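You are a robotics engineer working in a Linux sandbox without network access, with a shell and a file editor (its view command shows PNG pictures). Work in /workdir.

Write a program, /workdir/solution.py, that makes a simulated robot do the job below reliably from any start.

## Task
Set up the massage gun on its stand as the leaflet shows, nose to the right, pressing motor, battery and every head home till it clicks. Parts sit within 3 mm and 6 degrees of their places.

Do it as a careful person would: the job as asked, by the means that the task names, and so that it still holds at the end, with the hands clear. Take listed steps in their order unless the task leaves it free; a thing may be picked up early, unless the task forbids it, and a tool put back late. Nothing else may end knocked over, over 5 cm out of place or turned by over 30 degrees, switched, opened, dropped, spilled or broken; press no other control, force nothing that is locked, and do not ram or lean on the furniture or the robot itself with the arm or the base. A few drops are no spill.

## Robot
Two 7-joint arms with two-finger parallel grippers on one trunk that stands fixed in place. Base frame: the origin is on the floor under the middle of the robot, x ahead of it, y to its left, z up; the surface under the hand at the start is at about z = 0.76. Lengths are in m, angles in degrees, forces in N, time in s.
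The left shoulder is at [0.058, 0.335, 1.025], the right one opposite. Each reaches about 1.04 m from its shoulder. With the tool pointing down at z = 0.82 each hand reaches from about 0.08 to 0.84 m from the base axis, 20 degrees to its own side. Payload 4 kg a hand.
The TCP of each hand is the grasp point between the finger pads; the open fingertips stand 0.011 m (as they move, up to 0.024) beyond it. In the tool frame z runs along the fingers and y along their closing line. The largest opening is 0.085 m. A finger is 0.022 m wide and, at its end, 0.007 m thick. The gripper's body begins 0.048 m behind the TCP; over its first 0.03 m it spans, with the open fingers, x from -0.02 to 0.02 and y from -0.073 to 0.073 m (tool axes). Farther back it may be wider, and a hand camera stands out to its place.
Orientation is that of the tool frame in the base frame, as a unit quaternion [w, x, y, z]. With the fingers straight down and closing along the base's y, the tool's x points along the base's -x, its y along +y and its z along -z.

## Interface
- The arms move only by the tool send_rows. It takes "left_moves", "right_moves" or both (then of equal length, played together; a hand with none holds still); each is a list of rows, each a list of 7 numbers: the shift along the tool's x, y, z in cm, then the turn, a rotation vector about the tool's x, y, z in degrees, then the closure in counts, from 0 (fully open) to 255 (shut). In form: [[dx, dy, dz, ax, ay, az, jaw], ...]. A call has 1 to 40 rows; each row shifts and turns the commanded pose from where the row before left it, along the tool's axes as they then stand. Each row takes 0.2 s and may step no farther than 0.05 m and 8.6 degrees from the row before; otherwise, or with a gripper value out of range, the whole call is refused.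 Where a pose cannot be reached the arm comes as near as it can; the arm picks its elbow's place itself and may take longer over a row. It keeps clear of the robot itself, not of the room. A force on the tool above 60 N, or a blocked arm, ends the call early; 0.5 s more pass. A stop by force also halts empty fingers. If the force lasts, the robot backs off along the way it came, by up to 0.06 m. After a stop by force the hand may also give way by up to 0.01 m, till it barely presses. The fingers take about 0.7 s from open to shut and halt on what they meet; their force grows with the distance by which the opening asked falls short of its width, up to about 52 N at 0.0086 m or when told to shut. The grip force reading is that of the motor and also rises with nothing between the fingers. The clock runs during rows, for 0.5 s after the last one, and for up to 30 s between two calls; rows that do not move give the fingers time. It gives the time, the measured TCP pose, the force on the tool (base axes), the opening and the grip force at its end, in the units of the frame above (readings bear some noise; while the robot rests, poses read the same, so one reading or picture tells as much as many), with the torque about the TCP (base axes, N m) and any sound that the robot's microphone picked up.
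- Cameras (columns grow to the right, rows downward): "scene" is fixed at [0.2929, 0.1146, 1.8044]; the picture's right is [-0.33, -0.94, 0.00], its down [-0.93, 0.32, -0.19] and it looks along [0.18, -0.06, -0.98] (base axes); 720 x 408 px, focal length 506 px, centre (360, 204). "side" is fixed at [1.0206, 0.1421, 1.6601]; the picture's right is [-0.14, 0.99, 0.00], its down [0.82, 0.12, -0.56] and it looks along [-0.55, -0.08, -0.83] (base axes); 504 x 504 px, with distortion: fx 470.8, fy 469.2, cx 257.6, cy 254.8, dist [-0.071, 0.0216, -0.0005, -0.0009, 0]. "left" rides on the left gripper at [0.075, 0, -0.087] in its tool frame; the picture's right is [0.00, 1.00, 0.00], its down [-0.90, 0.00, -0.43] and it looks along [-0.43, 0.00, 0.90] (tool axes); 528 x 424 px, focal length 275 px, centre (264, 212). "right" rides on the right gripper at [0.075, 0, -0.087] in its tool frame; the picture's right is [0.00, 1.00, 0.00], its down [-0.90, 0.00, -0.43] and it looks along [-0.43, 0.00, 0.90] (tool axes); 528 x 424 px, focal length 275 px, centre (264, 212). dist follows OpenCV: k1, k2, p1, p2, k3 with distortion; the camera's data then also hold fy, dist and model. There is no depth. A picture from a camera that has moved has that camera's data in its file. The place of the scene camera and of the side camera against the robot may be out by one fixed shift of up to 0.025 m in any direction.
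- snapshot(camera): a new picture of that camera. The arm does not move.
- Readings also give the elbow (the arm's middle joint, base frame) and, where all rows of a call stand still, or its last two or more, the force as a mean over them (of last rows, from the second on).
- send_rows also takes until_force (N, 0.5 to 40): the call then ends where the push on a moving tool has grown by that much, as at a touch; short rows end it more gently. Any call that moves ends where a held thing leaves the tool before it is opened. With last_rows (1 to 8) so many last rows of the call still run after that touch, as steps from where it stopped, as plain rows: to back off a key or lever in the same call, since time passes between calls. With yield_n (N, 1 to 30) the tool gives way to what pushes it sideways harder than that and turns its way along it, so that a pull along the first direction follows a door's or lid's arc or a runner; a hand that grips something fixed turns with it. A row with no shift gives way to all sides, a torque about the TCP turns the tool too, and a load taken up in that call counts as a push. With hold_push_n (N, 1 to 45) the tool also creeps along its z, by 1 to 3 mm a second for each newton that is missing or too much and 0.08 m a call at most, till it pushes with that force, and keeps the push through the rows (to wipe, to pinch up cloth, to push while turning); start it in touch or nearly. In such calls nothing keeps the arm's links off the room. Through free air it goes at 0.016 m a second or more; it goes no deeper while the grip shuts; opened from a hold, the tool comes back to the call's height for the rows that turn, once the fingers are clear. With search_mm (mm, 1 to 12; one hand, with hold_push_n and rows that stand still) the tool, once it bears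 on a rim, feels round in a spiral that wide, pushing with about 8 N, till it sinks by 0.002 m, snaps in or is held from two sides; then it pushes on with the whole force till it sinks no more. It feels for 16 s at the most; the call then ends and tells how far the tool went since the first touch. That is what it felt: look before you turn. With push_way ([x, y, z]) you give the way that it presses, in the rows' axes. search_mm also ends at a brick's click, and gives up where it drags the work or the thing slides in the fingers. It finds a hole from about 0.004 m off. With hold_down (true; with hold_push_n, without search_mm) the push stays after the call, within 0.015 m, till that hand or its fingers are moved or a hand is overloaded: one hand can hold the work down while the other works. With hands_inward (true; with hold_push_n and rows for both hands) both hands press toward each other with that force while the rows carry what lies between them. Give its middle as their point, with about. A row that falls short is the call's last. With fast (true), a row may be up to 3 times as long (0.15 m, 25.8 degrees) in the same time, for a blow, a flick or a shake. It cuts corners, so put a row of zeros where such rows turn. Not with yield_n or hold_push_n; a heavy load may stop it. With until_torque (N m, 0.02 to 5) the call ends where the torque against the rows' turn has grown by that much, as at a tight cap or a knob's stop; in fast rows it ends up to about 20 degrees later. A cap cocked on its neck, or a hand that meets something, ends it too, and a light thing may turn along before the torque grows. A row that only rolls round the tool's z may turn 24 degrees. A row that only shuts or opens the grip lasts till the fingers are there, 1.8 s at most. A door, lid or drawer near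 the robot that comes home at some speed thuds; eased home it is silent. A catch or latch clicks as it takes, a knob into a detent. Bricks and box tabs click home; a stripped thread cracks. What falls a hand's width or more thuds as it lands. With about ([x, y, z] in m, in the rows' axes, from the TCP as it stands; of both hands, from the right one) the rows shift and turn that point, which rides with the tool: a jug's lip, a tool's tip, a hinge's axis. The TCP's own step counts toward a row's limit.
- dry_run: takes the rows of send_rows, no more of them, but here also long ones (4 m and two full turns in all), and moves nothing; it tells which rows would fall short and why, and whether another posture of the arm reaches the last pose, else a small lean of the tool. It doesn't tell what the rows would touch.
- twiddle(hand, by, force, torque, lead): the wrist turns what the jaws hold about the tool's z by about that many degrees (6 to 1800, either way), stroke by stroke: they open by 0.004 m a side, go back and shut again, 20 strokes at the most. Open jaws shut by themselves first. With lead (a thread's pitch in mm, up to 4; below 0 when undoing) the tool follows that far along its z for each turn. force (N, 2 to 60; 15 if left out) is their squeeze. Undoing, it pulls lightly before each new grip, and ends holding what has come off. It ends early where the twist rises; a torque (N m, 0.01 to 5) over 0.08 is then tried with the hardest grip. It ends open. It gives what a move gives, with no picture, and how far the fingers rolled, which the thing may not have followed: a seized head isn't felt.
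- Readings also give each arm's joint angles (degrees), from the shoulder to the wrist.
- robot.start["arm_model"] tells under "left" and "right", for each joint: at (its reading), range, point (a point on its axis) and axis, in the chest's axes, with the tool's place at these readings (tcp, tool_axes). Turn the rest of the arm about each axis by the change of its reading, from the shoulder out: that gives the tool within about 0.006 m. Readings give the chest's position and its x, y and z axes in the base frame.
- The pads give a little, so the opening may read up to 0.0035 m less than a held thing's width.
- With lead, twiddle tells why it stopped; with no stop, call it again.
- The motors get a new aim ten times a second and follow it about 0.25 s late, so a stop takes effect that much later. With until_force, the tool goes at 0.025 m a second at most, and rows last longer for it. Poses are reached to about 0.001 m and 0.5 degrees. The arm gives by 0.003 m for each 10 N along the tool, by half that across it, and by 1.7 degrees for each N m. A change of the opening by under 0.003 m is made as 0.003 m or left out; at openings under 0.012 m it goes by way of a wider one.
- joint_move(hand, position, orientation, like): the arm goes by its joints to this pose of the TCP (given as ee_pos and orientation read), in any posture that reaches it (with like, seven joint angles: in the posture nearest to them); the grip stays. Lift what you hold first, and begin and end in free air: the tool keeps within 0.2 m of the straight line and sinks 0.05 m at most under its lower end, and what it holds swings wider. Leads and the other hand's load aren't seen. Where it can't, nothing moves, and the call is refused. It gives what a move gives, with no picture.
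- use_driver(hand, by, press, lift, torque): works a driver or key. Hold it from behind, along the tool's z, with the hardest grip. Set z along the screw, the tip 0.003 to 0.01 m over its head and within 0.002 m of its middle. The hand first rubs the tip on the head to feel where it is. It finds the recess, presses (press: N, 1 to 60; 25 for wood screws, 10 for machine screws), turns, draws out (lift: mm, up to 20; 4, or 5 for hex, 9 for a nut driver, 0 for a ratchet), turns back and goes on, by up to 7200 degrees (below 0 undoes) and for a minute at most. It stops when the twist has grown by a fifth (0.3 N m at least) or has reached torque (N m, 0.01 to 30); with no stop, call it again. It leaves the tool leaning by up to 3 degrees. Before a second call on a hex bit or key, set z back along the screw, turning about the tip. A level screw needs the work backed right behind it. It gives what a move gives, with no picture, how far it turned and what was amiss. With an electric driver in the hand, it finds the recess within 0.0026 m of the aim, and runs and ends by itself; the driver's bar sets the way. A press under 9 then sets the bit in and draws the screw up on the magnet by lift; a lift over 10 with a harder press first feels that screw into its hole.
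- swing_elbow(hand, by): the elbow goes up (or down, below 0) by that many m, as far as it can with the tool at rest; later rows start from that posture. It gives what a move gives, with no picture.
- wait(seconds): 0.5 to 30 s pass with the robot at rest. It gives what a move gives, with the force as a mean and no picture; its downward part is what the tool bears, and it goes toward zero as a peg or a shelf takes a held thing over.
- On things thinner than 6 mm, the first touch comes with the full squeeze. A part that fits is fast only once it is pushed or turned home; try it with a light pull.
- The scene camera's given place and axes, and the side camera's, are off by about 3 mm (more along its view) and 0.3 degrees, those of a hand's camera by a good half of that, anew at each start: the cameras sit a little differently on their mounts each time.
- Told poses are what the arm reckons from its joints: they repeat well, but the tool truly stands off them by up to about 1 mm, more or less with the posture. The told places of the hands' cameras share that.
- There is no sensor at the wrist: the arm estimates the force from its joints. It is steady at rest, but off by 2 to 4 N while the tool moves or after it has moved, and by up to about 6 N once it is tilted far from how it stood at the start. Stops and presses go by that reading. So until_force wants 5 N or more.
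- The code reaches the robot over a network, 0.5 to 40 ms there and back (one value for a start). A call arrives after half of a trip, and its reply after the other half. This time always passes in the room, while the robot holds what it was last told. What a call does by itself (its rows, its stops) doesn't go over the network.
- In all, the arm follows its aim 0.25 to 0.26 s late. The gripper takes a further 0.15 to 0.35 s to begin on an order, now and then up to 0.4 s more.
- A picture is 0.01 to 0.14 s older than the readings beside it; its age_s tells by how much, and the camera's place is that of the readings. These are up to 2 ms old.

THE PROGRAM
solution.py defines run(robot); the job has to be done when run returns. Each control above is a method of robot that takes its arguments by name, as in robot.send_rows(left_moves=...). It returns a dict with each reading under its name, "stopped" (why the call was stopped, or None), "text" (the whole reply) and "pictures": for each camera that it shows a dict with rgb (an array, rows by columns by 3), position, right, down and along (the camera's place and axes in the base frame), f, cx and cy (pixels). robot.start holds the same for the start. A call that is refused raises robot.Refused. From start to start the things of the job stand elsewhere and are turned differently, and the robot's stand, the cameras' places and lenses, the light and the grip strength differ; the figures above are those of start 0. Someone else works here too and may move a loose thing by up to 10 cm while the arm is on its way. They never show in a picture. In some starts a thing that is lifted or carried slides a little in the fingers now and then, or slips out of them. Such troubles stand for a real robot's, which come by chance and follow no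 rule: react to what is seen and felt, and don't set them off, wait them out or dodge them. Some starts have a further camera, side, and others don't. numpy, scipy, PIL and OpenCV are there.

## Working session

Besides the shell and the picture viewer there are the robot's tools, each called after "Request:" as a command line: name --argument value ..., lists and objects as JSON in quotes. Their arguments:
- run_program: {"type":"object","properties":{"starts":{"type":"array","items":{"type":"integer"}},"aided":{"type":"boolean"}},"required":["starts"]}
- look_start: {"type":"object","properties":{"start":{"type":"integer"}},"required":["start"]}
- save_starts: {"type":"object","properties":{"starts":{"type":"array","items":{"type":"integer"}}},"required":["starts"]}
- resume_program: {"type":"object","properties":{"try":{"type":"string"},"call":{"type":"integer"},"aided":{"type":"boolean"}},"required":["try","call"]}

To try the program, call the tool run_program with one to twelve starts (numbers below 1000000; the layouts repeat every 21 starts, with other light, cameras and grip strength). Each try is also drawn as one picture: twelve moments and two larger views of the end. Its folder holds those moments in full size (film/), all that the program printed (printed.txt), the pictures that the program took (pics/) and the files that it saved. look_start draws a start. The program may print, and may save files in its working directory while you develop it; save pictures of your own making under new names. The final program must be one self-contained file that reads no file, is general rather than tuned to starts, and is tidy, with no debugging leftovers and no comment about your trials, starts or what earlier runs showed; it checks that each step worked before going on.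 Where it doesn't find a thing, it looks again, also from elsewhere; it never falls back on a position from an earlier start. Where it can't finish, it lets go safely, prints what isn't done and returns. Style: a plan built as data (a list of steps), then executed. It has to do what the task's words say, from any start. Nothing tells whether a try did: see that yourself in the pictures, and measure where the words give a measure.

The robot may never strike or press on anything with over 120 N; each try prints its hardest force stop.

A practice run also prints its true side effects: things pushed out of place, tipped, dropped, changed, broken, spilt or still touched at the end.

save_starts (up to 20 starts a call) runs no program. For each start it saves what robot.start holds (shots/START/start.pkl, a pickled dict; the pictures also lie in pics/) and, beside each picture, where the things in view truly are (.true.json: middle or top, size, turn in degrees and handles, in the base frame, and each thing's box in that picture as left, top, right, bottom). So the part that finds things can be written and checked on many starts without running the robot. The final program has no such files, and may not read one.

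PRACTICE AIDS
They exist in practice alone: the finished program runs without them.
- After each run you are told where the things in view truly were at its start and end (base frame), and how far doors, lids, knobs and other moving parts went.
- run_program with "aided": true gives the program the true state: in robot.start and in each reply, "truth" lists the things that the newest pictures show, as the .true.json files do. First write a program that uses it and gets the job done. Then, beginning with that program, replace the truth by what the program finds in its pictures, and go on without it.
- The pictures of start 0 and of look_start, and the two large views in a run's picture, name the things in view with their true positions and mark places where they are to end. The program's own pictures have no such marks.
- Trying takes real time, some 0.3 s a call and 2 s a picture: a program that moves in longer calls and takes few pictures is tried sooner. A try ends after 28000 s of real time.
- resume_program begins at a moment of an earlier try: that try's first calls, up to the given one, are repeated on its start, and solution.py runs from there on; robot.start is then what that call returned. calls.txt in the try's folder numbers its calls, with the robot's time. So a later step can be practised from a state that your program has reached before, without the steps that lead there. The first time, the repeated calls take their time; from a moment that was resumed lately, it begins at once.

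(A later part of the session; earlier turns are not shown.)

```bash
cd /workdir; cat tr.py cam.py rect.py; python3 -c "
import pickle,json
s=pickle.load(open('shots/0/start.pkl','rb'))
print(s.keys())
print({k:(v if k!='rgb' else v.shape) for k,v in s['pictures']['left'].items()})
print({k:(v if k!='rgb' else v.shape) for k,v in s['pictures']['side'].items()})
print(s['arm_model']['left'])
"; ls shots/0/pics; python3 -c "
import json
d=json.load(open('/workdir/shots/0/pics/000_scene.true.json'))
for t in (d if isinstance(d,list) else d.get('things',d)): print(t)
"
```

```text
import json,glob,pickle,numpy as np
def truth(s):
    T={}
    for f in glob.glob(f'shots/{s}/pics/*.true.json'):
        for t in json.load(open(f))['things']:
            T[t['name']]=t
    return T
if __name__=='__main__':
    names=['gun stand','drying board','gun handle','gun motor','spare battery','flat head','bullet head','fork head','wedge head','thumb head','cushion head','ball head','A-marked box']
    for n in names:
        print(n)
        for s in list(range(23)):
            t=truth(s).get(n)
            print('  ',s,None if t is None else (t['centre'],t['yaw'],t['tilt'],t['foot_top_z']))
    alln=set()
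    for s in range(40): alln|=set(truth(s))
    print(alln)
import numpy as np,cv2
def project(c,P):
    P=np.asarray(P,float)-c['position']
    x=P@c['right'];y=P@c['down'];z=P@c['along']
    x=x/z;y=y/z
    if 'dist' in c:
        k1,k2,p1,p2,k3=c['dist'][:5];r2=x*x+y*y
        rad=1+k1*r2+k2*r2**2+k3*r2**3
        x,y=x*rad+2*p1*x*y+p2*(r2+2*x*x),y*rad+p1*(r2+2*y*y)+2*p2*x*y
    return np.stack([c['cx']+c['f']*x,c['cy']+c.get('fy',c['f'])*y],-1)
def ortho(c,x0,x1,y0,y1,z,res):
    xs=np.arange(x1,x0,-res);ys=np.arange(y1,y0,-res)
    X,Y=np.meshgrid(xs,ys,indexing='ij')
    uv=project(c,np.stack([X,Y,np.full_like(X,z)],-1)).astype(np.float32)
    return cv2.remap(c['rgb'],uv[...,0]-.5,uv[...,1]-.5,cv2.INTER_CUBIC)
import numpy as np,cv2
from cam import project
def rect(c,O,U,V,ur,vr,res=0.0002,grid=0.005,gam=0.6):
    us=np.arange(ur[0],ur[1],res);vs=np.arange(vr[1],vr[0],-res)
    P=np.array(O)+us[None,:,None]*np.array(U)+vs[:,None,None]*np.array(V)
    uv=project(c,P).astype(np.float32)
    im=cv2.remap(c['rgb'],uv[...,0]-.5,uv[...,1]-.5,cv2.INTER_CUBIC)[:,:,::-1].copy()
    im=(255*(im/255.)**gam).astype(np.uint8)
    if grid:
        for u in np.arange(np.ceil(ur[0]/grid)*grid,ur[1],grid):
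            for v in np.arange(np.ceil(vr[0]/grid)*grid,vr[1],grid):
                x=int(round((u-ur[0])/res));y=int(round((vr[1]-v)/res))
                cv2.circle(im,(x,y),1,(255,0,255),-1)
        for v in np.arange(np.ceil(vr[0]/grid/2)*grid*2,vr[1],grid*2):
            cv2.putText(im,'%d'%round(v*1000),(0,int((vr[1]-v)/res)+4),0,0.4,(0,255,255),1)
        for u in np.arange(np.ceil(ur[0]/grid/2)*grid*2,ur[1],grid*2):
            cv2.putText(im,'%d'%round(u*1000),(int((u-ur[0])/res)-8,12),0,0.4,(0,255,255),1)
    return im
dict_keys(['stopped', 'text', 'time_s', 'left_ee_pos', 'left_orientation', 'left_contact_force', 'left_moment', 'left_width', 'left_gripper_force', 'left_joint angles', 'left_elbow', 'right_ee_pos', 'right_orientation', 'right_contact_force', 'right_moment', 'right_width', 'right_gripper_force', 'right_joint angles', 'right_elbow', 'chest position', 'chest axes', 'pictures', 'arm_model'])
{'position': array([0.3845, 0.2905, 1.1173]), 'right': array([6.0e-04, 1.0e+00, 1.2e-03]), 'down': array([ 0.902 , -0.001 ,  0.4317]), 'along': array([ 4.317e-01,  8.000e-04, -9.020e-01]), 'f': 275.1, 'cx': 264.0, 'cy': 212.0, 'age_s': 0.026, 'rgb': (424, 528, 3)}
{'position': array([1.0206, 0.1421, 1.6601]), 'right': array([-0.1403,  0.9901,  0.    ]), 'down': array([ 0.8232,  0.1166, -0.5557]), 'along': array([-0.5502, -0.078 , -0.8314]), 'f': 470.8, 'cx': 257.6, 'cy': 254.8, 'fy': 469.2, 'dist': array([-0.071 ,  0.0216, -0.0005, -0.0009,  0.    ]), 'model': 'radial', 'age_s': 0.044, 'rgb': (504, 504, 3)}
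{'at': [-26.81, 19.05, -43.94, 92.34, 13.72, 74.12, 160.66], 'range': [[-175.0, 175.0], [-126.0, 126.0], [-175.0, 175.0], [2.0, 145.0], [-175.0, 175.0], [-117.0, 117.0], [-175.0, 175.0]], 'point': [[0.06, 0.33, -0.1284], [0.0576, 0.3348, 0.0], [0.116, 0.3715, 0.1989], [0.1756, 0.3964, 0.3992], [0.3632, 0.3241, 0.3436], [0.4593, 0.2903, 0.3147], [0.4594, 0.2904, 0.1472]], 'axis': [[0.0, 0.0, -1.0], [-0.451, 0.8925, 0.0], [0.2913, 0.1472, 0.9452], [0.2607, 0.9385, -0.2265], [0.9078, -0.3181, -0.2733], [0.3312, 0.9436, 0.0018], [0.0009, 0.0016, -1.0]], 'slides': [False, False, False, False, False, False, False], 'tcp': [0.4595, 0.2906, 0.0052], 'tool_axes': [[-1.0, 0.0, -0.0009], [0.0, 1.0, 0.0016], [0.0009, 0.0016, -1.0]]}
000_left.json
000_left.png
000_left.true.json
000_right.json
000_right.png
000_right.true.json
000_scene.json
000_scene.png
000_scene.true.json
000_side.json
000_side.png
000_side.true.json
{'name': 'gun stand', 'centre': [0.552, 0.041, 0.79], 'size': [0.304, 0.144, 0.032], 'yaw': -91.0, 'tilt': 0, 'foot_top_z': [0.774, 0.806], 'box': [273, 120, 436, 233]}
{'name': 'gun handle', 'centre': [0.496, -0.168, 0.836], 'size': [0.042, 0.042, 0.124], 'yaw': -91.0, 'tilt': 0, 'foot_top_z': [0.774, 0.898], 'box': [448, 144, 480, 180]}
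{'name': 'gun motor', 'centre': [0.502, 0.301, 0.819], 'size': [0.11, 0.052, 0.066], 'yaw': -91.0, 'tilt': 0, 'foot_top_z': [0.786, 0.852], 'box': [216, 222, 266, 257]}
{'name': 'spare battery', 'centre': [0.652, -0.242, 0.793], 'size': [0.038, 0.038, 0.072], 'yaw': 103.0, 'tilt': 90, 'foot_top_z': [0.771, 0.815], 'box': [448, 71, 480, 104]}
{'name': 'flat head', 'centre': [0.61, -0.186, 0.789], 'size': [0.038, 0.038, 0.056], 'yaw': -60.0, 'tilt': 75, 'foot_top_z': [0.758, 0.819], 'box': [431, 105, 452, 124]}
{'name': 'bullet head', 'centre': [0.573, -0.249, 0.817], 'size': [0.024, 0.024, 0.074], 'yaw': -1.0, 'tilt': 0, 'foot_top_z': [0.78, 0.854], 'box': [477, 113, 491, 127]}
{'name': 'fork head', 'centre': [0.529, -0.255, 0.785], 'size': [0.036, 0.024, 0.071], 'yaw': -1.0, 'tilt': 100, 'foot_top_z': [0.767, 0.803], 'box': [475, 130, 508, 149]}
{'name': 'wedge head', 'centre': [0.58, 0.331, 0.814], 'size': [0.034, 0.024, 0.068], 'yaw': -1.0, 'tilt': 0, 'foot_top_z': [0.78, 0.848], 'box': [203, 196, 219, 214]}
{'name': 'thumb head', 'centre': [0.654, 0.25, 0.814], 'size': [0.028, 0.024, 0.068], 'yaw': -1.0, 'tilt': 0, 'foot_top_z': [0.78, 0.848], 'box': [232, 150, 247, 168]}
{'name': 'cushion head', 'centre': [0.579, 0.251, 0.812], 'size': [0.036, 0.036, 0.064], 'yaw': -1.0, 'tilt': 0, 'foot_top_z': [0.78, 0.844], 'box': [238, 183, 259, 204]}
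{'name': 'ball head', 'centre': [0.655, 0.33, 0.818], 'size': [0.046, 0.046, 0.076], 'yaw': -1.0, 'tilt': 0, 'foot_top_z': [0.78, 0.856], 'box': [186, 158, 210, 182]}
{'name': 'grey latch tongue', 'centre': [0.723, -0.124, 0.904], 'moves': 'turns', 'axis': [0.0, -1.0, 0.0], 'pivot': [0.729, -0.124, 0.902], 'now': 0.0, 'shut_open': [0.0, 20.0], 'box': [383, 43, 427, 61]}
{'name': 'A-marked box front latch', 'centre': [0.733, -0.124, 0.911], 'handles': [[0.734, -0.124, 0.901]], 'moves': 'turns', 'axis': [0.0, -1.0, 0.0], 'pivot': [0.735, -0.124, 0.922], 'now': 165.0, 'shut_open': [0.0, 165.0], 'box': [383, 34, 424, 56]}
{'name': 'drying board', 'centre': [0.576, 0.041, 0.779], 'size': [0.66, 0.22, 0.038], 'yaw': -91.0, 'tilt': 0, 'foot_top_z': [0.76, 0.798], 'box': [185, 75, 516, 262]}
{'name': 'red gym shorts', 'centre': [0.602, 0.516, 0.79], 'corners': [[0.718, 0.455, 0.788], [0.684, 0.604, 0.771], [0.485, 0.571, 0.784], [0.484, 0.431, 0.772]], 'top_z': 0.863, 'own_corners': [[0.558, 0.403, 0.785], [0.531, 0.518, 0.761], [0.678, 0.552, 0.762], [0.578, 0.382, 0.767]], 'lies_open': 0.19, 'neck': [0.725, 0.481, 0.776], 'box': [107, 166, 174, 283]}
{'name': 'A-marked box', 'centre': [0.873, -0.124, 0.848], 'size': [0.283, 0.196, 0.177], 'yaw': 0.0, 'tilt': 0, 'foot_top_z': [0.76, 0.937], 'box': [330, 0, 447, 78]}
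```

View /workdir/start0/pics/000_scene.png

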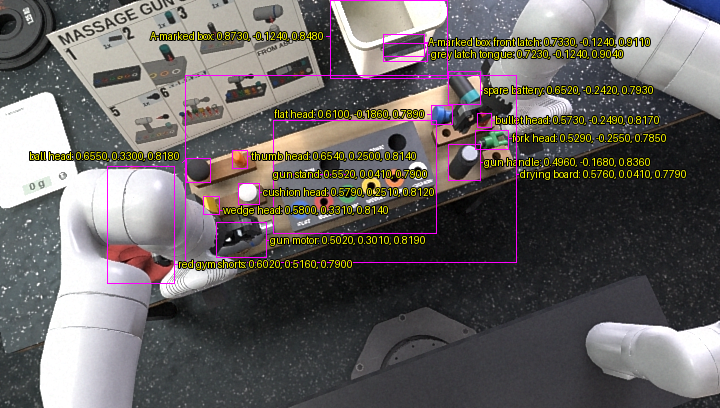

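```bash
cd /workdir; python3 -c "
import cv2,numpy as np
ims=[cv2.imread(f'shots/{s}/pics/000_scene.png') for s in [1,2,4,8,10,16]]
ims=[cv2.resize(i,(720,408)) for i in ims]
cv2.imwrite('v/sc6.png',np.vstack([np.hstack(ims[i:i+2]) for i in (0,2,4)]))
"; ls v | head -50; for s in $(seq 0 39); do ls shots/$s/pics | grep -c side.png; done | tr '\n' ' '
```

```text
a.png
b.png
c.png
sc6.png
1 1 1 1 1 1 1 1 1 1 1 1 1 1 1 1 1 1 1 1 1 1 1 1 1 1 1 1 1 1 1 1 1 1 1 1 1 1 1 1 
```

View /workdir/v/sc6.png

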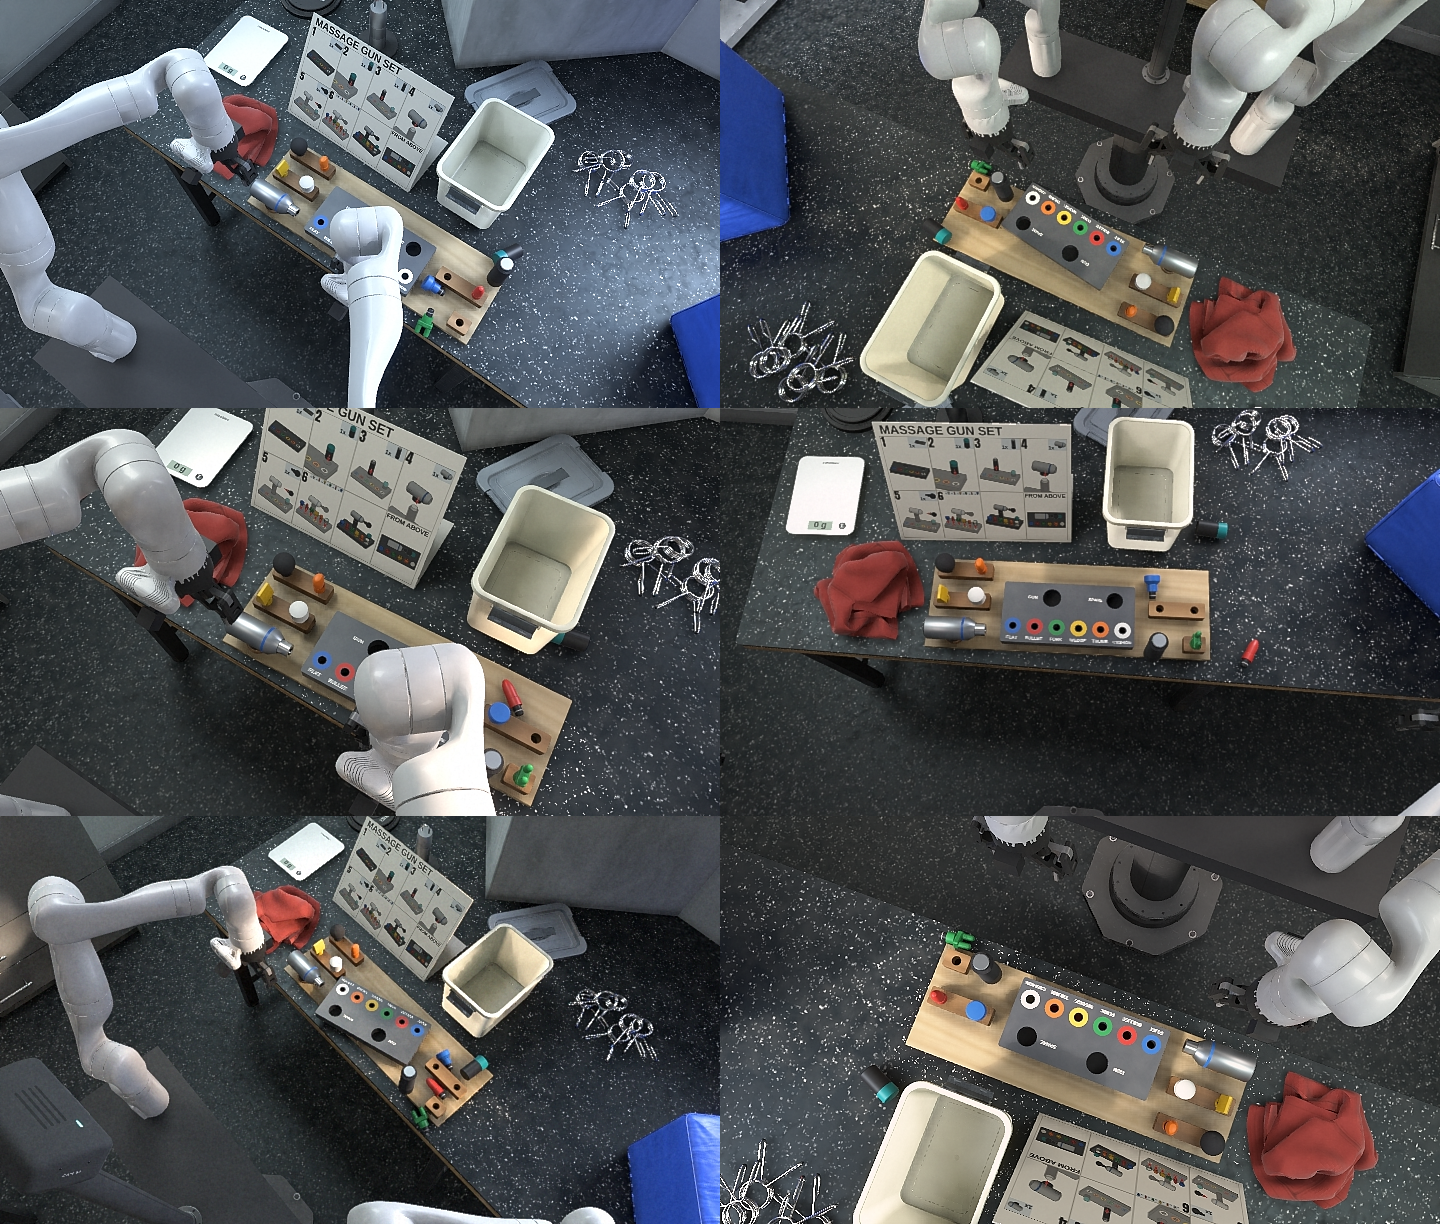

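```bash
cd /workdir; python3 -c "
import cv2,numpy as np
ims=[cv2.imread(f'shots/{s}/pics/000_{c}.png') for s,c in [(0,'right'),(3,'left')]]
print([i.shape for i in ims])
cv2.imwrite('v/a.png',np.hstack([cv2.resize(i,(528,424)) for i in ims]))
import pickle
for s in range(0,40,3):
    st=pickle.load(open(f'shots/{s}/start.pkl','rb'))
    p=st['pictures']; print(s,[(c,p[c]['rgb'].shape[:2],p[c]['f'],'dist' in p[c]) for c in p], st['chest position'])
"
```

```text
[(424, 528, 3), (424, 528, 3)]
0 [('scene', (408, 720), 506.5, False), ('right', (424, 528), 275.1, False), ('left', (424, 528), 275.1, False), ('side', (504, 504), 470.8, True)] [-0.0001, -0.0001, 1.0249]
3 [('scene', (408, 720), 560.5, False), ('right', (424, 528), 275.1, False), ('left', (424, 528), 275.1, False), ('side', (504, 504), 514.7, True)] [-0.0003, 0.0001, 1.0249]
6 [('scene', (408, 720), 560.5, False), ('right', (424, 528), 275.1, False), ('left', (424, 528), 275.1, False), ('side', (504, 504), 633.8, True)] [0.0, 0.0, 1.0247]
9 [('scene', (408, 720), 464.5, False), ('right', (424, 528), 275.1, False), ('left', (424, 528), 275.1, False), ('side', (504, 504), 469.5, True)] [0.0001, -0.0001, 1.0249]
12 [('scene', (408, 720), 478.9, False), ('right', (424, 528), 275.1, False), ('left', (424, 528), 275.1, False), ('side', (504, 504), 633.8, True)] [0.0001, -0.0002, 1.0247]
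15 [('scene', (408, 720), 362.9, False), ('right', (424, 528), 275.1, False), ('left', (424, 528), 275.1, False), ('side', (504, 504), 633.8, True)] [-0.0, 0.0, 1.0247]
18 [('scene', (408, 720), 560.5, False), ('right', (424, 528), 275.1, False), ('left', (424, 528), 275.1, False), ('side', (504, 504), 516.7, True)] [-0.0002, 0.0001, 1.0248]
21 [('scene', (408, 720), 437.1, False), ('right', (424, 528), 275.1, False), ('left', (424, 528), 275.1, False), ('side', (504, 504), 633.8, True)] [0.0, -0.0, 1.0248]
24 [('scene', (408, 720), 499.8, False), ('right', (424, 528), 275.1, False), ('left', (424, 528), 275.1, False), ('side', (504, 504), 588.6, True)] [-0.0001, 0.0, 1.0248]
27 [('scene', (408, 720), 541.1, False), ('right', (424, 528), 275.1, False), ('left', (424, 528), 275.1, False), ('side', (504, 504), 490.0, True)] [0.0001, 0.0002, 1.0247]
30 [('scene', (408, 720), 560.5, False), ('right', (424, 528), 275.1, False), ('left', (424, 528), 275.1, False), ('side', (504, 504), 633.8, True)] [-0.0001, 0.0001, 1.025]
33 [('scene', (408, 720), 449.6, False), ('right', (424, 528), 275.1, False), ('left', (424, 528), 275.1, False), ('side', (504, 504), 412.0, True)] [-0.0001, 0.0, 1.0249]
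36 [('scene', (408, 720), 436.9, False), ('right', (424, 528), 275.1, False), ('left', (424, 528), 275.1, False), ('side', (504, 504), 553.4, True)] [-0.0, 0.0001, 1.0248]
39 [('scene', (408, 720), 412.1, False), ('right', (424, 528), 275.1, False), ('left', (424, 528), 275.1, False), ('side', (504, 504), 633.8, True)] [-0.0, 0.0001, 1.0248]
```

View /workdir/v/a.png

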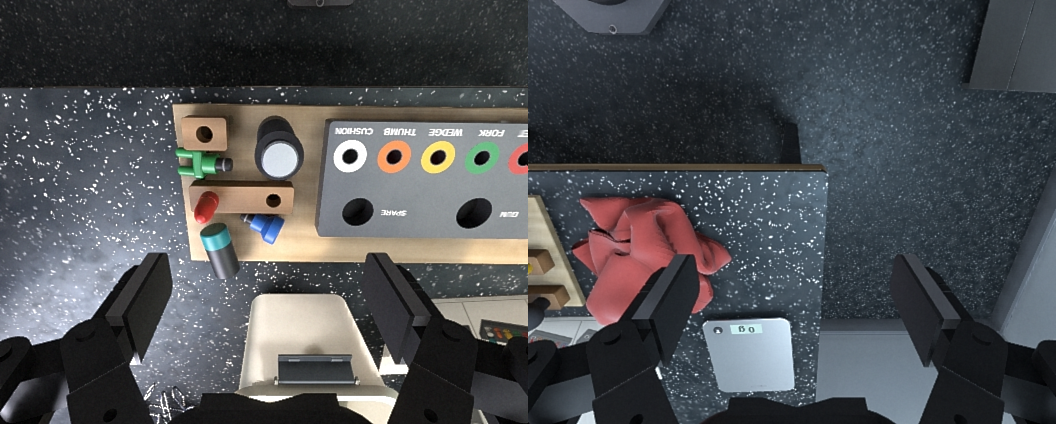

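```bash
mkdir -p /workdir/src && cd /workdir/src && cat > a_geometry.py <<'EOF'
"""Sets up the massage gun and its heads on their stand, as the leaflet shows.

Things are modelled as convex pieces. Their poses are found by fitting the
pieces' outlines to the hand cameras' pictures, and the same pieces serve to
plan grasps and paths that touch nothing. The job itself is the list PLAN.
"""
import itertools
from collections import namedtuple

import cv2
import numpy as np
from scipy.spatial import ConvexHull
from scipy.spatial.transform import Rotation

MM = 0.001
TABLE_Z = 0.76
X, Y, Z = np.eye(3)
SIDES = ("left", "right")


class Trouble(Exception):
    """An attempt failed in a way that a new look and a new attempt may mend."""


# ---------------------------------------------------------------- geometry

def unit(v):
    v = np.asarray(v, float)
    return v / np.linalg.norm(v, axis=-1, keepdims=True)


def pose_of(rotation, position):
    pose = np.eye(4)
    pose[:3, :3], pose[:3, 3] = rotation, position
    return pose


def shift(offset):
    return pose_of(np.eye(3), offset)


def turn(axis, degrees):
    return pose_of(Rotation.from_rotvec(unit(axis) * np.radians(degrees)).as_matrix(), 0)


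def frame(z, x_hint, position):
    """The pose whose z axis is given and whose x axis lies nearest to the hint."""
    z = unit(z)
    x = unit(x_hint - z * (z @ x_hint))
    return pose_of(np.column_stack([x, np.cross(z, x), z]), position)


def twist(vector):
    """The pose made of a shift (first three numbers) and a rotation vector."""
    return pose_of(Rotation.from_rotvec(vector[3:]).as_matrix(), vector[:3])


def twist_of(pose):
    return np.r_[pose[:3, 3], Rotation.from_matrix(pose[:3, :3]).as_rotvec()]


def moved(pose, points):
    """Points as seen from outside a pose, or from outside each of a stack of poses."""
    points = np.asarray(points, float)
    if pose.ndim == 2:
        return points @ pose[:3, :3].T + pose[:3, 3]
    return points @ pose[:, :3, :3].transpose(0, 2, 1) + pose[:, None, :3, 3]


def angle_between(a, b):
    return np.degrees(np.arccos(np.clip(np.sum(unit(a) * unit(b), axis=-1), -1, 1)))


def direction(azimuth, elevation):
    a, e = np.radians(azimuth), np.radians(elevation)
    return np.array([np.cos(a) * np.cos(e), np.sin(a) * np.cos(e), np.sin(e)])


inverse = np.linalg.inv


class Solid:
    """A convex piece of one paint, spanned by points given in mm."""

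    def __init__(self, points, paint=None):
        points = np.asarray(points, float) * MM
        hull = ConvexHull(points)
        self.paint = paint
        self.points = points[hull.vertices]
        self.facets = points[hull.simplices]
        planes = np.unique(hull.equations.round(6), axis=0)
        self.normals, self.offsets = planes[:, :3], planes[:, 3]
        self.low, self.high = self.points.min(0), self.points.max(0)
        self.centre = (self.low + self.high) / 2
        self.radius = np.linalg.norm(self.points - self.centre, axis=1).max()

    def skin(self, spacing):
        """Points all over the surface, about `spacing` apart, corners first."""
        points = [self.points]
        for corners in self.facets:
            n = int(np.linalg.norm(corners - np.roll(corners, 1, 0), axis=1).max() / spacing * 1.5) + 1
            i, j = np.triu_indices(n + 1)
            points.append(np.column_stack([i, j - i, n - j]) / n @ corners)
        points = np.vstack(points)
        cells = np.round((points - self.centre) / spacing).astype(int)
        return points[np.unique(cells, axis=0, return_index=True)[1]]

    def entry(self, eye, rays):
        """How far along each ray from the eye the piece begins (infinite for a miss)."""
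        slope = rays @ self.normals.T
        with np.errstate(divide="ignore", invalid="ignore"):
            cut = -(self.normals @ eye + self.offsets) / slope
        enter = np.where(slope < 0, cut, 0).max(1)
        leave = np.where(slope >= 0, cut, np.inf).min(1)
        return np.where(enter < leave, enter, np.inf)


def block(xs, ys, zs, paint=None):
    return Solid(list(itertools.product(xs, ys, zs)), paint)


def lathe(profile, paint=None, pose=np.eye(4), squash=1.0, sides=32):
    """A round piece from (radius, height) pairs; the pose's position is in mm."""
    angles = np.arange(sides) * 2 * np.pi / sides
    stretch = 1 + (np.pi / sides) ** 2 / 3
    points = [(r * stretch * np.cos(a), r * stretch * squash * np.sin(a), z)
              for r, z in profile for a in angles]
    return Solid(moved(pose, points), paint)


def dome(radius, centre, half_height, start=0, steps=6):
    """The profile of an ellipsoid, from the latitude `start` up to its pole."""
    return [(radius * np.cos(a), centre + half_height * np.sin(a))
            for a in np.radians(np.linspace(start, 90, steps + 1))]


class Body:
    """A rigid thing made of convex pieces."""

    def __init__(self, name, solids, pose=None):
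        self.name, self.solids, self.pose = name, solids, pose
        self.low = np.min([s.low for s in solids], axis=0)
        self.high = np.max([s.high for s in solids], axis=0)
        self.middle = (self.low + self.high) / 2
        self.corners = np.vstack([s.points for s in solids])

    def at(self, pose):
        return Body(self.name, self.solids, pose)

    def centre(self):
        return moved(self.pose, self.middle)

    def gaps(self, points, reach):
        """A lower bound of each point's distance; beyond `reach` it isn't worked out."""
        gaps = np.full(len(points), np.inf)
        corners = moved(self.pose, list(itertools.product(*zip(self.low, self.high))))
        low, high = corners.min(0) - reach, corners.max(0) + reach
        near = np.flatnonzero((points[:, 2] < high[2]) & (points[:, 1] > low[1]) & (points[:, 1] < high[1]))
        local = moved(inverse(self.pose), points[near])
        for solid in self.solids:
            close = ((local > solid.low - reach) & (local < solid.high + reach)).all(1)
            if close.any():
                gap = (local[close] @ solid.normals.T + solid.offsets).max(1)
                gaps[near[close]] = np.minimum(gaps[near[close]], gap)
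        return gaps

    def entries(self, eye, rays):
        """For each piece, how far along each ray it begins."""
        eye, rays = moved(inverse(self.pose), eye), rays @ self.pose[:3, :3]
        entries = np.full((len(self.solids), len(rays)), np.inf)
        for i, solid in enumerate(self.solids):
            towards = solid.centre - eye
            near = towards @ towards - (rays @ towards) ** 2 < solid.radius ** 2
            if near.any():
                entries[i, near] = solid.entry(eye, rays[near])
        return entries


def clearance(bodies, points, reach=0.02):
    """The least distance, up to `reach`, from each of a stack of point sets to the bodies."""
    flat = points.reshape(-1, 3)
    gaps = np.full(len(flat), float(reach))
    for body in bodies:
        gaps = np.minimum(gaps, body.gaps(flat, reach))
    return gaps.reshape(points.shape[:-1]).min(-1)


EOF
cat > b_models.py <<'EOF'
# ------------------------------------------------- the things, sizes in mm

ALONG_X = turn(Y, 90)
HEADS = {"flat": "blue", "bullet": "red", "fork": "green",
         "wedge": "yellow", "thumb": "orange", "cushion": "white"}
RINGS = {name: (-125 + 50 * i, -35) for i, name in enumerate(HEADS)}
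WELLS = {"handle": (-40, 35, 21.3), "battery": (105, 35, 19.3)}
HOLDERS = [(210, 0), (290, 0), (290, -80), (-210, 0), (-290, 0), (-210, 75), (-290, 75)]
PEG = (-264, -78)
STAND_HEIGHT, BOARD_HEIGHT = 32, 14


def disc(x, y, z, radius, paint):
    return lathe([(radius, z - 0.2), (radius, z)], paint, shift([x, y, 0]))


def stand_solids():
    solids = [block((-152, 152), (-72, 72), (0, STAND_HEIGHT), "grey")]
    for name, (x, y) in RINGS.items():
        solids += [disc(x, y, STAND_HEIGHT + 0.2, 18.5, HEADS[name]),
                   disc(x, y, STAND_HEIGHT + 0.4, 8.3, "black")]
    return solids + [disc(x, y, STAND_HEIGHT + 0.2, r, "black") for x, y, r in WELLS.values()]


def board_solids():
    top = (BOARD_HEIGHT, 38)
    return [block((-330, 330), (-110, 110), (0, BOARD_HEIGHT), "wood"),
            block((185, 315), (-18, 18), top, "brown"), block((265, 315), (-98, -62), top, "brown"),
            block((-315, -185), (-18, 18), top, "brown"), block((-315, -185), (57, 93), top, "brown"),
            lathe([(22, BOARD_HEIGHT), (22, 26)], "brown", shift([*PEG, 0])),
            lathe([(15, 26), (15, 38)], "brown", shift([*PEG, 0]))]


def head_solids(name):
    paint = HEADS.get(name, "black")
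    stem = [lathe([(6.5, 0), (8, 1.5), (8, 18)], "black"), lathe([(12, 18), (12, 34)], paint)]
    prong = [(6, 47)] + dome(6, 65, 6, steps=3)
    tops = {
        "flat": lambda: [lathe([(12, 34), (19, 44), (19, 56)], paint)],
        "bullet": lambda: [lathe([(11.3, 34)] + dome(11.3, 48, 26), paint)],
        "fork": lambda: [block((-18, 18), (-9, 9), (34, 47), paint)]
        + [lathe(prong, paint, shift([x, 0, 0]), sides=16) for x in (-11.5, 11.5)],
        "wedge": lambda: [Solid([(x, s * y, z) for x in (-17, 17) for s in (-1, 1)
                                 for y, z in ((10, 34), (2, 68))], paint)],
        "thumb": lambda: [lathe(dome(14, 50, 18, -60, 8), paint, squash=20 / 28)],
        "cushion": lambda: [lathe([(18, 34), (18, 64)], paint)],
        "ball": lambda: [lathe(dome(23, 53, 23, -60, 10), paint)],
    }
    return stem + tops[name]()


def motor_solids():
    axis = shift([0, 0, 40]) @ ALONG_X
    return [lathe([(20, 0), (20, 24)], "black"),
            lathe([(26, -52), (26, 31)], "silver", axis), lathe([(26, 31), (26, 36)], "blue", axis),
            lathe([(26, 36), (26, 42), (17, 61)], "silver", axis), lathe([(14, 61), (14, 82)], "silver", axis)]


def part_solids(name):
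    """A part's pieces; z is its axis, with the end that goes in at 0, and x is its wide way."""
    if name == "battery":
        return [lathe([(19, 0), (19, 52)], "black"), lathe([(19, 52), (19, 72)], "teal")]
    if name == "handle":
        return [lathe([(21, 0), (21, 112)], "black"), lathe([(15, 112), (15, 124)], "silver")]
    return motor_solids() if name == "motor" else head_solids(name)


# ------------------------------------------------------------- the robot

WIDEST = 0.0852
WIDTH_PER_COUNT = 0.000333
WRIST_TO_TCP = 0.309
CAMERA_MOUNT = frame([-0.4305, 0, 0.9026], Y, [0.075, 0, -0.087])
HAND_SOLIDS = [
    Solid([(x, s * y, z) for x in (-20, 20) for s in (-1, 1) for y, z in ((20, -46), (42, -80), (38, -100))]),
    lathe([(38, -230), (38, -90)], sides=12),
    block((37, 97), (-14, 14), (-116, -82)),
    block((-57, -37), (-22, 22), (-117, -80)),
    block((35, 84), (-50, 50), (-163, -139)),
    lathe([(55, -365), (55, -255), (44, -170)], sides=12),
]
HAND_SKIN = np.vstack([solid.skin(spacing * MM) for solid, spacing
                       in zip(HAND_SOLIDS, (14, 20, 12, 14, 16, 36))])


def fingertip(width):
    """How far the fingertips stand beyond the TCP at an opening."""
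    return np.sqrt(0.05715 ** 2 - (width / 2 - 0.0055) ** 2) - 0.0329


def finger_solids(width):
    """The pad, the finger and the links behind it, for both sides."""
    half, tip = width / 2 / MM, fingertip(width) / MM
    closure = 1 - width / WIDEST
    outlines = [
        [(7, half, tip), (7, half + 7, tip), (11, half, tip - 4), (11, half + 7, tip - 4),
         (11, half, tip - 38), (11, half + 7, tip - 38)],
        [(8, half + 7, tip - 5), (8, half + 12, tip - 7), (9, half + 14, tip - 14),
         (9, half + 7, tip - 40), (9, half + 15, tip - 40)],
        [(20, half + 2, tip - 44), (20, half + 13, tip - 39), (14, half + 31, tip - 48),
         (14, 69 - 7 * closure, -87 + 24 * closure), (20, 8, -77), (14, 32, -92)],
    ]
    return [Solid([(sx * x, sy * y, z) for x, y, z in outline for sx in (-1, 1)])
            for outline in outlines for sy in (-1, 1)]


@functools.lru_cache(maxsize=None)
def hand_model(width_mm):
    """A hand's pieces at an opening, points on its fingers, and points all over it."""
    fingers = finger_solids(width_mm * MM)
    tips = np.vstack([solid.skin(5 * MM) for solid in fingers[:4]])
    links = np.vstack([solid.skin(13 * MM) for solid in fingers[4:]])
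    return fingers + HAND_SOLIDS, tips, np.vstack([links, HAND_SKIN])


def hand_clearance(bodies, tools, width, reach=0.02):
    """The room around a hand at a stack of poses; all but the fingers count 3 mm thicker."""
    _, tips, rest = hand_model(round(width / MM))
    return np.minimum(clearance(bodies, moved(tools, tips), reach),
                      clearance(bodies, moved(tools, rest), reach + 3 * MM) - 3 * MM)


def spin(axis, angles):
    """Rotation matrices about one axis for an array of angles in radians."""
    cross = np.cross(np.eye(3), axis)
    angles = np.asarray(angles)[..., None, None]
    return np.eye(3) + np.sin(angles) * cross + (1 - np.cos(angles)) * (cross @ cross)


class Arm:
    """The kinematics of one arm; postures are joint angles in radians."""

    def __init__(self, model, chest):
        self.rest = np.radians(model["at"])
        self.limits = np.radians(model["range"])
        self.pivots = np.array(model["point"]) + chest
        self.axes = unit(model["axis"])
        self.tool = pose_of(Rotation.from_matrix(np.transpose(model["tool_axes"])).as_matrix(),
                            np.array(model["tcp"]) + chest)
        tools, pivots, axes = self.forward(np.zeros((1, 7)))
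        self.signs = np.sign(axes[0].sum(1))
        self.upright = tools[0, :3, :3]
        self.shoulder = pivots[0, 1]
        self.upper, self.fore = np.linalg.norm(pivots[0, [3, 5]] - pivots[0, [1, 3]], axis=1)

    def forward(self, postures):
        """Tool poses, and each joint's pivot and axis, for a stack of postures."""
        pose = np.tile(np.eye(4), (len(postures), 1, 1))
        pivots, axes = [], []
        for i in range(7):
            pivots.append(pose[:, :3, :3] @ self.pivots[i] + pose[:, :3, 3])
            axes.append(pose[:, :3, :3] @ self.axes[i])
            joint = np.tile(np.eye(4), (len(postures), 1, 1))
            joint[:, :3, :3] = spin(self.axes[i], postures[:, i] - self.rest[i])
            joint[:, :3, 3] = self.pivots[i] - joint[:, :3, :3] @ self.pivots[i]
            pose = pose @ joint
        return pose @ self.tool, np.stack(pivots, 1), np.stack(axes, 1)

    def postures(self, tools):
        """Rough postures for a stack of tool poses, by elbow place and flip, and their strain."""
        swivels = np.radians(np.arange(-75, 76, 15))
        span = tools[:, :3, 3] - WRIST_TO_TCP * tools[:, :3, 2] - self.shoulder
        length = np.linalg.norm(span, axis=1)[:, None, None]
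        along = span[:, None] / length
        across = unit(np.cross(along, Z) + 1e-9)
        outward = np.cos(swivels)[:, None] * np.cross(across, along) + np.sin(swivels)[:, None] * across
        cosine = np.clip((length ** 2 + self.upper ** 2 - self.fore ** 2) / (2 * length * self.upper), -1, 1)
        upper = cosine * along + np.sqrt(1 - cosine ** 2) * outward
        a1, a2 = np.arctan2(upper[..., 1], upper[..., 0]), np.arccos(np.clip(upper[..., 2], -1, 1))
        rotation = spin(Z, a1) @ spin(Y, a2)
        fore = np.einsum("nkij,nki->nkj", rotation, unit(span[:, None] - self.upper * upper))
        a3, a4 = np.arctan2(fore[..., 1], fore[..., 0]), np.arccos(np.clip(fore[..., 2], -1, 1))
        rotation = rotation @ spin(Z, a3) @ spin(Y, a4)
        wrist = rotation.swapaxes(-1, -2) @ (tools[:, :3, :3] @ self.upright.T)[:, None]
        angles = np.stack([a1, a2, a3, a4, np.arctan2(wrist[..., 1, 2], wrist[..., 0, 2]),
                           np.arccos(np.clip(wrist[..., 2, 2], -1, 1)),
                           np.arctan2(wrist[..., 2, 1], -wrist[..., 2, 0])], axis=-1)
        flipped = angles * [1, 1, 1, 1, 1, -1, 1] + np.pi * np.array([0, 0, 0, 0, 1, 0, 1])
        postures = (np.concatenate([angles, flipped], axis=1) * self.signs + np.pi) % (2 * np.pi) - np.pi
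        room = np.degrees(np.minimum(postures - self.limits[:, 0], self.limits[:, 1] - postures))
        room[..., 3] -= 8
        strain = (np.maximum(0, 1 - room / 30) ** 2).sum(-1) * 2 + 0.4 * np.tile(swivels, 2) ** 2
        strain += np.maximum(0, 1 - np.abs(np.degrees(postures[..., 5])) / 20)
        return postures, np.where(room.min(-1) > 6, strain, np.inf)

    def solve(self, tool, posture):
        """The posture near the given one that reaches a tool pose exactly, or None."""
        for _ in range(30):
            reached, pivots, axes = (v[0] for v in self.forward(posture[None]))
            error = np.r_[tool[:3, 3] - reached[:3, 3], 0.3 * twist_of(tool @ inverse(reached))[3:]]
            if np.linalg.norm(error) < 1e-4:
                return posture
            jacobian = np.vstack([np.cross(axes, reached[:3, 3] - pivots).T, 0.3 * axes.T])
            step = jacobian.T @ np.linalg.solve(jacobian @ jacobian.T + 1e-5 * np.eye(6), error)
            posture = np.clip(posture + step * min(1, 0.25 / np.abs(step).max()),
                              self.limits[:, 0] + 0.04, self.limits[:, 1] - 0.04)
        return None

    def bones(self, postures):
        """Points along the middle of the upper arm and the forearm."""
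        pivots = self.forward(postures)[1]
        share = np.linspace(0, 1, 9)[:, None]
        return np.concatenate([pivots[:, [a]] * (1 - share) + pivots[:, [b]] * share
                               for a, b in ((1, 3), (3, 5))], axis=1)[:, 3:]

    def links(self, posture):
        """The upper arm and the forearm as bodies."""
        pivots = self.forward(posture[None])[1][0]
        links = []
        for start, end in ((pivots[1], pivots[3]), (pivots[3], pivots[5])):
            length = np.linalg.norm(end - start) / MM
            tube = lathe([(35, -55), (60, -25), (60, length + 25), (35, length + 55)], sides=8)
            links.append(Body("arm", [tube], frame(end - start, Y + 0.01 * X, start)))
        return links


EOF
sed -i 's/^import itertools/import functools\nimport itertools/' a_geometry.py
cd /workdir; cat > dev/t1.py <<'EOF'
import pickle,time
src=open('/workdir/src/a_geometry.py').read()+open('/workdir/src/b_models.py').read()
t=time.time();exec(src);print(time.time()-t)
np.set_printoptions(precision=3,suppress=True,linewidth=200)
st=pickle.load(open('/workdir/shots/0/start.pkl','rb'))
print(len(HAND_SKIN),[len(x) for x in hand_model(40)])
for side in SIDES:
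    a=Arm(st['arm_model'][side],np.array(st['chest position']))
    print(a.signs,a.shoulder,a.upper,a.fore,a.upright)
    q=np.radians(st[side+'_joint angles'])
    T=a.forward(q[None])[0]
    P,S=a.postures(T)
    k=np.abs(P[0]-q).max(1).argmin();print(np.degrees(P[0,k]),np.degrees(q),S[0,k])
    err=np.linalg.norm(a.forward(P[0])[0][:,:3,3]-T[0,:3,3],axis=1);print(err)
    t=time.time();print(np.degrees(a.solve(T[0],P[0,k])),time.time()-t)
    t=time.time();a.postures(np.repeat(T,3000,0));print(time.time()-t)
for n in list(HEADS)+['ball','motor','battery','handle']: print(n,[(len(s.points),len(s.normals)) for s in part_solids(n)])
c=st['pictures']['left'];print(np.array([c['right'],c['down'],c['along']]).T, c['position'])
a=Arm(st['arm_model']['left'],np.array(st['chest position']));print(a.tool@CAMERA_MOUNT)
EOF
python3 dev/t1.py
```

```text
0.555962085723877
495 [12, 438, 677]
[-1.  1.  1.  1.  1.  1.  1.] [0.06  0.335 1.025] 0.42078021165101614 0.3144567741371443 [[-1.  0. -0.]
 [-0. -1.  0.]
 [-0.  0.  1.]]
[-25.612  17.449 -42.802  93.384  12.379  73.874 160.685] [-26.8  19.  -43.9  92.3  13.7  74.1 160.7] 0.5741464281615699
[0.019 0.018 0.017 0.015 0.011 0.007 0.012 0.017 0.019 0.02  0.02  0.018 0.018 0.017 0.015 0.011 0.006 0.012 0.016 0.018 0.019 0.02 ]
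[-25.804  18.647 -42.363  92.331  13.077  73.965 161.322] 0.0015740394592285156
0.07349634170532227
[ 1.  1. -1.  1. -1.  1. -1.] [ 0.06  -0.335  1.025] 0.4207011090319394 0.3144784781236957 [[-1. -0.  0.]
 [ 0. -1.  0.]
 [ 0.  0.  1.]]
[-11.962  31.696 -52.931  78.964  25.118  81.488 139.528] [ -8.6  30.7 -45.4  78.1  21.7  80.  143.5] 0.10966227112321508
[0.019 0.018 0.017 0.014 0.01  0.007 0.008 0.011 0.014 0.015 0.016 0.019 0.018 0.016 0.014 0.01  0.006 0.007 0.011 0.013 0.015 0.016]
[-11.807  32.906 -52.43   77.974  25.854  81.421 140.11 ] 0.001630544662475586
0.039902687072753906
flat [(96, 66), (64, 34), (96, 66)]
bullet [(96, 66), (64, 34), (225, 225)]
fork [(96, 66), (64, 34), (8, 6), (65, 65), (65, 65)]
wedge [(96, 66), (64, 34), (8, 6)]
thumb [(96, 66), (64, 34), (257, 257)]
cushion [(96, 66), (64, 34), (64, 34)]
ball [(96, 66), (64, 34), (321, 321)]
motor [(64, 34), (64, 34), (64, 34), (96, 66), (64, 34)]
battery [(64, 34), (64, 34)]
handle [(64, 34), (64, 34)]
[[ 0.001  0.902  0.432]
 [ 1.    -0.001  0.001]
 [ 0.001  0.432 -0.902]] [0.385 0.29  1.117]
[[-0.     0.902  0.431  0.384]
 [ 1.    -0.001  0.001  0.29 ]
 [ 0.002  0.431 -0.902  1.117]
 [ 0.     0.     0.     1.   ]]
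```

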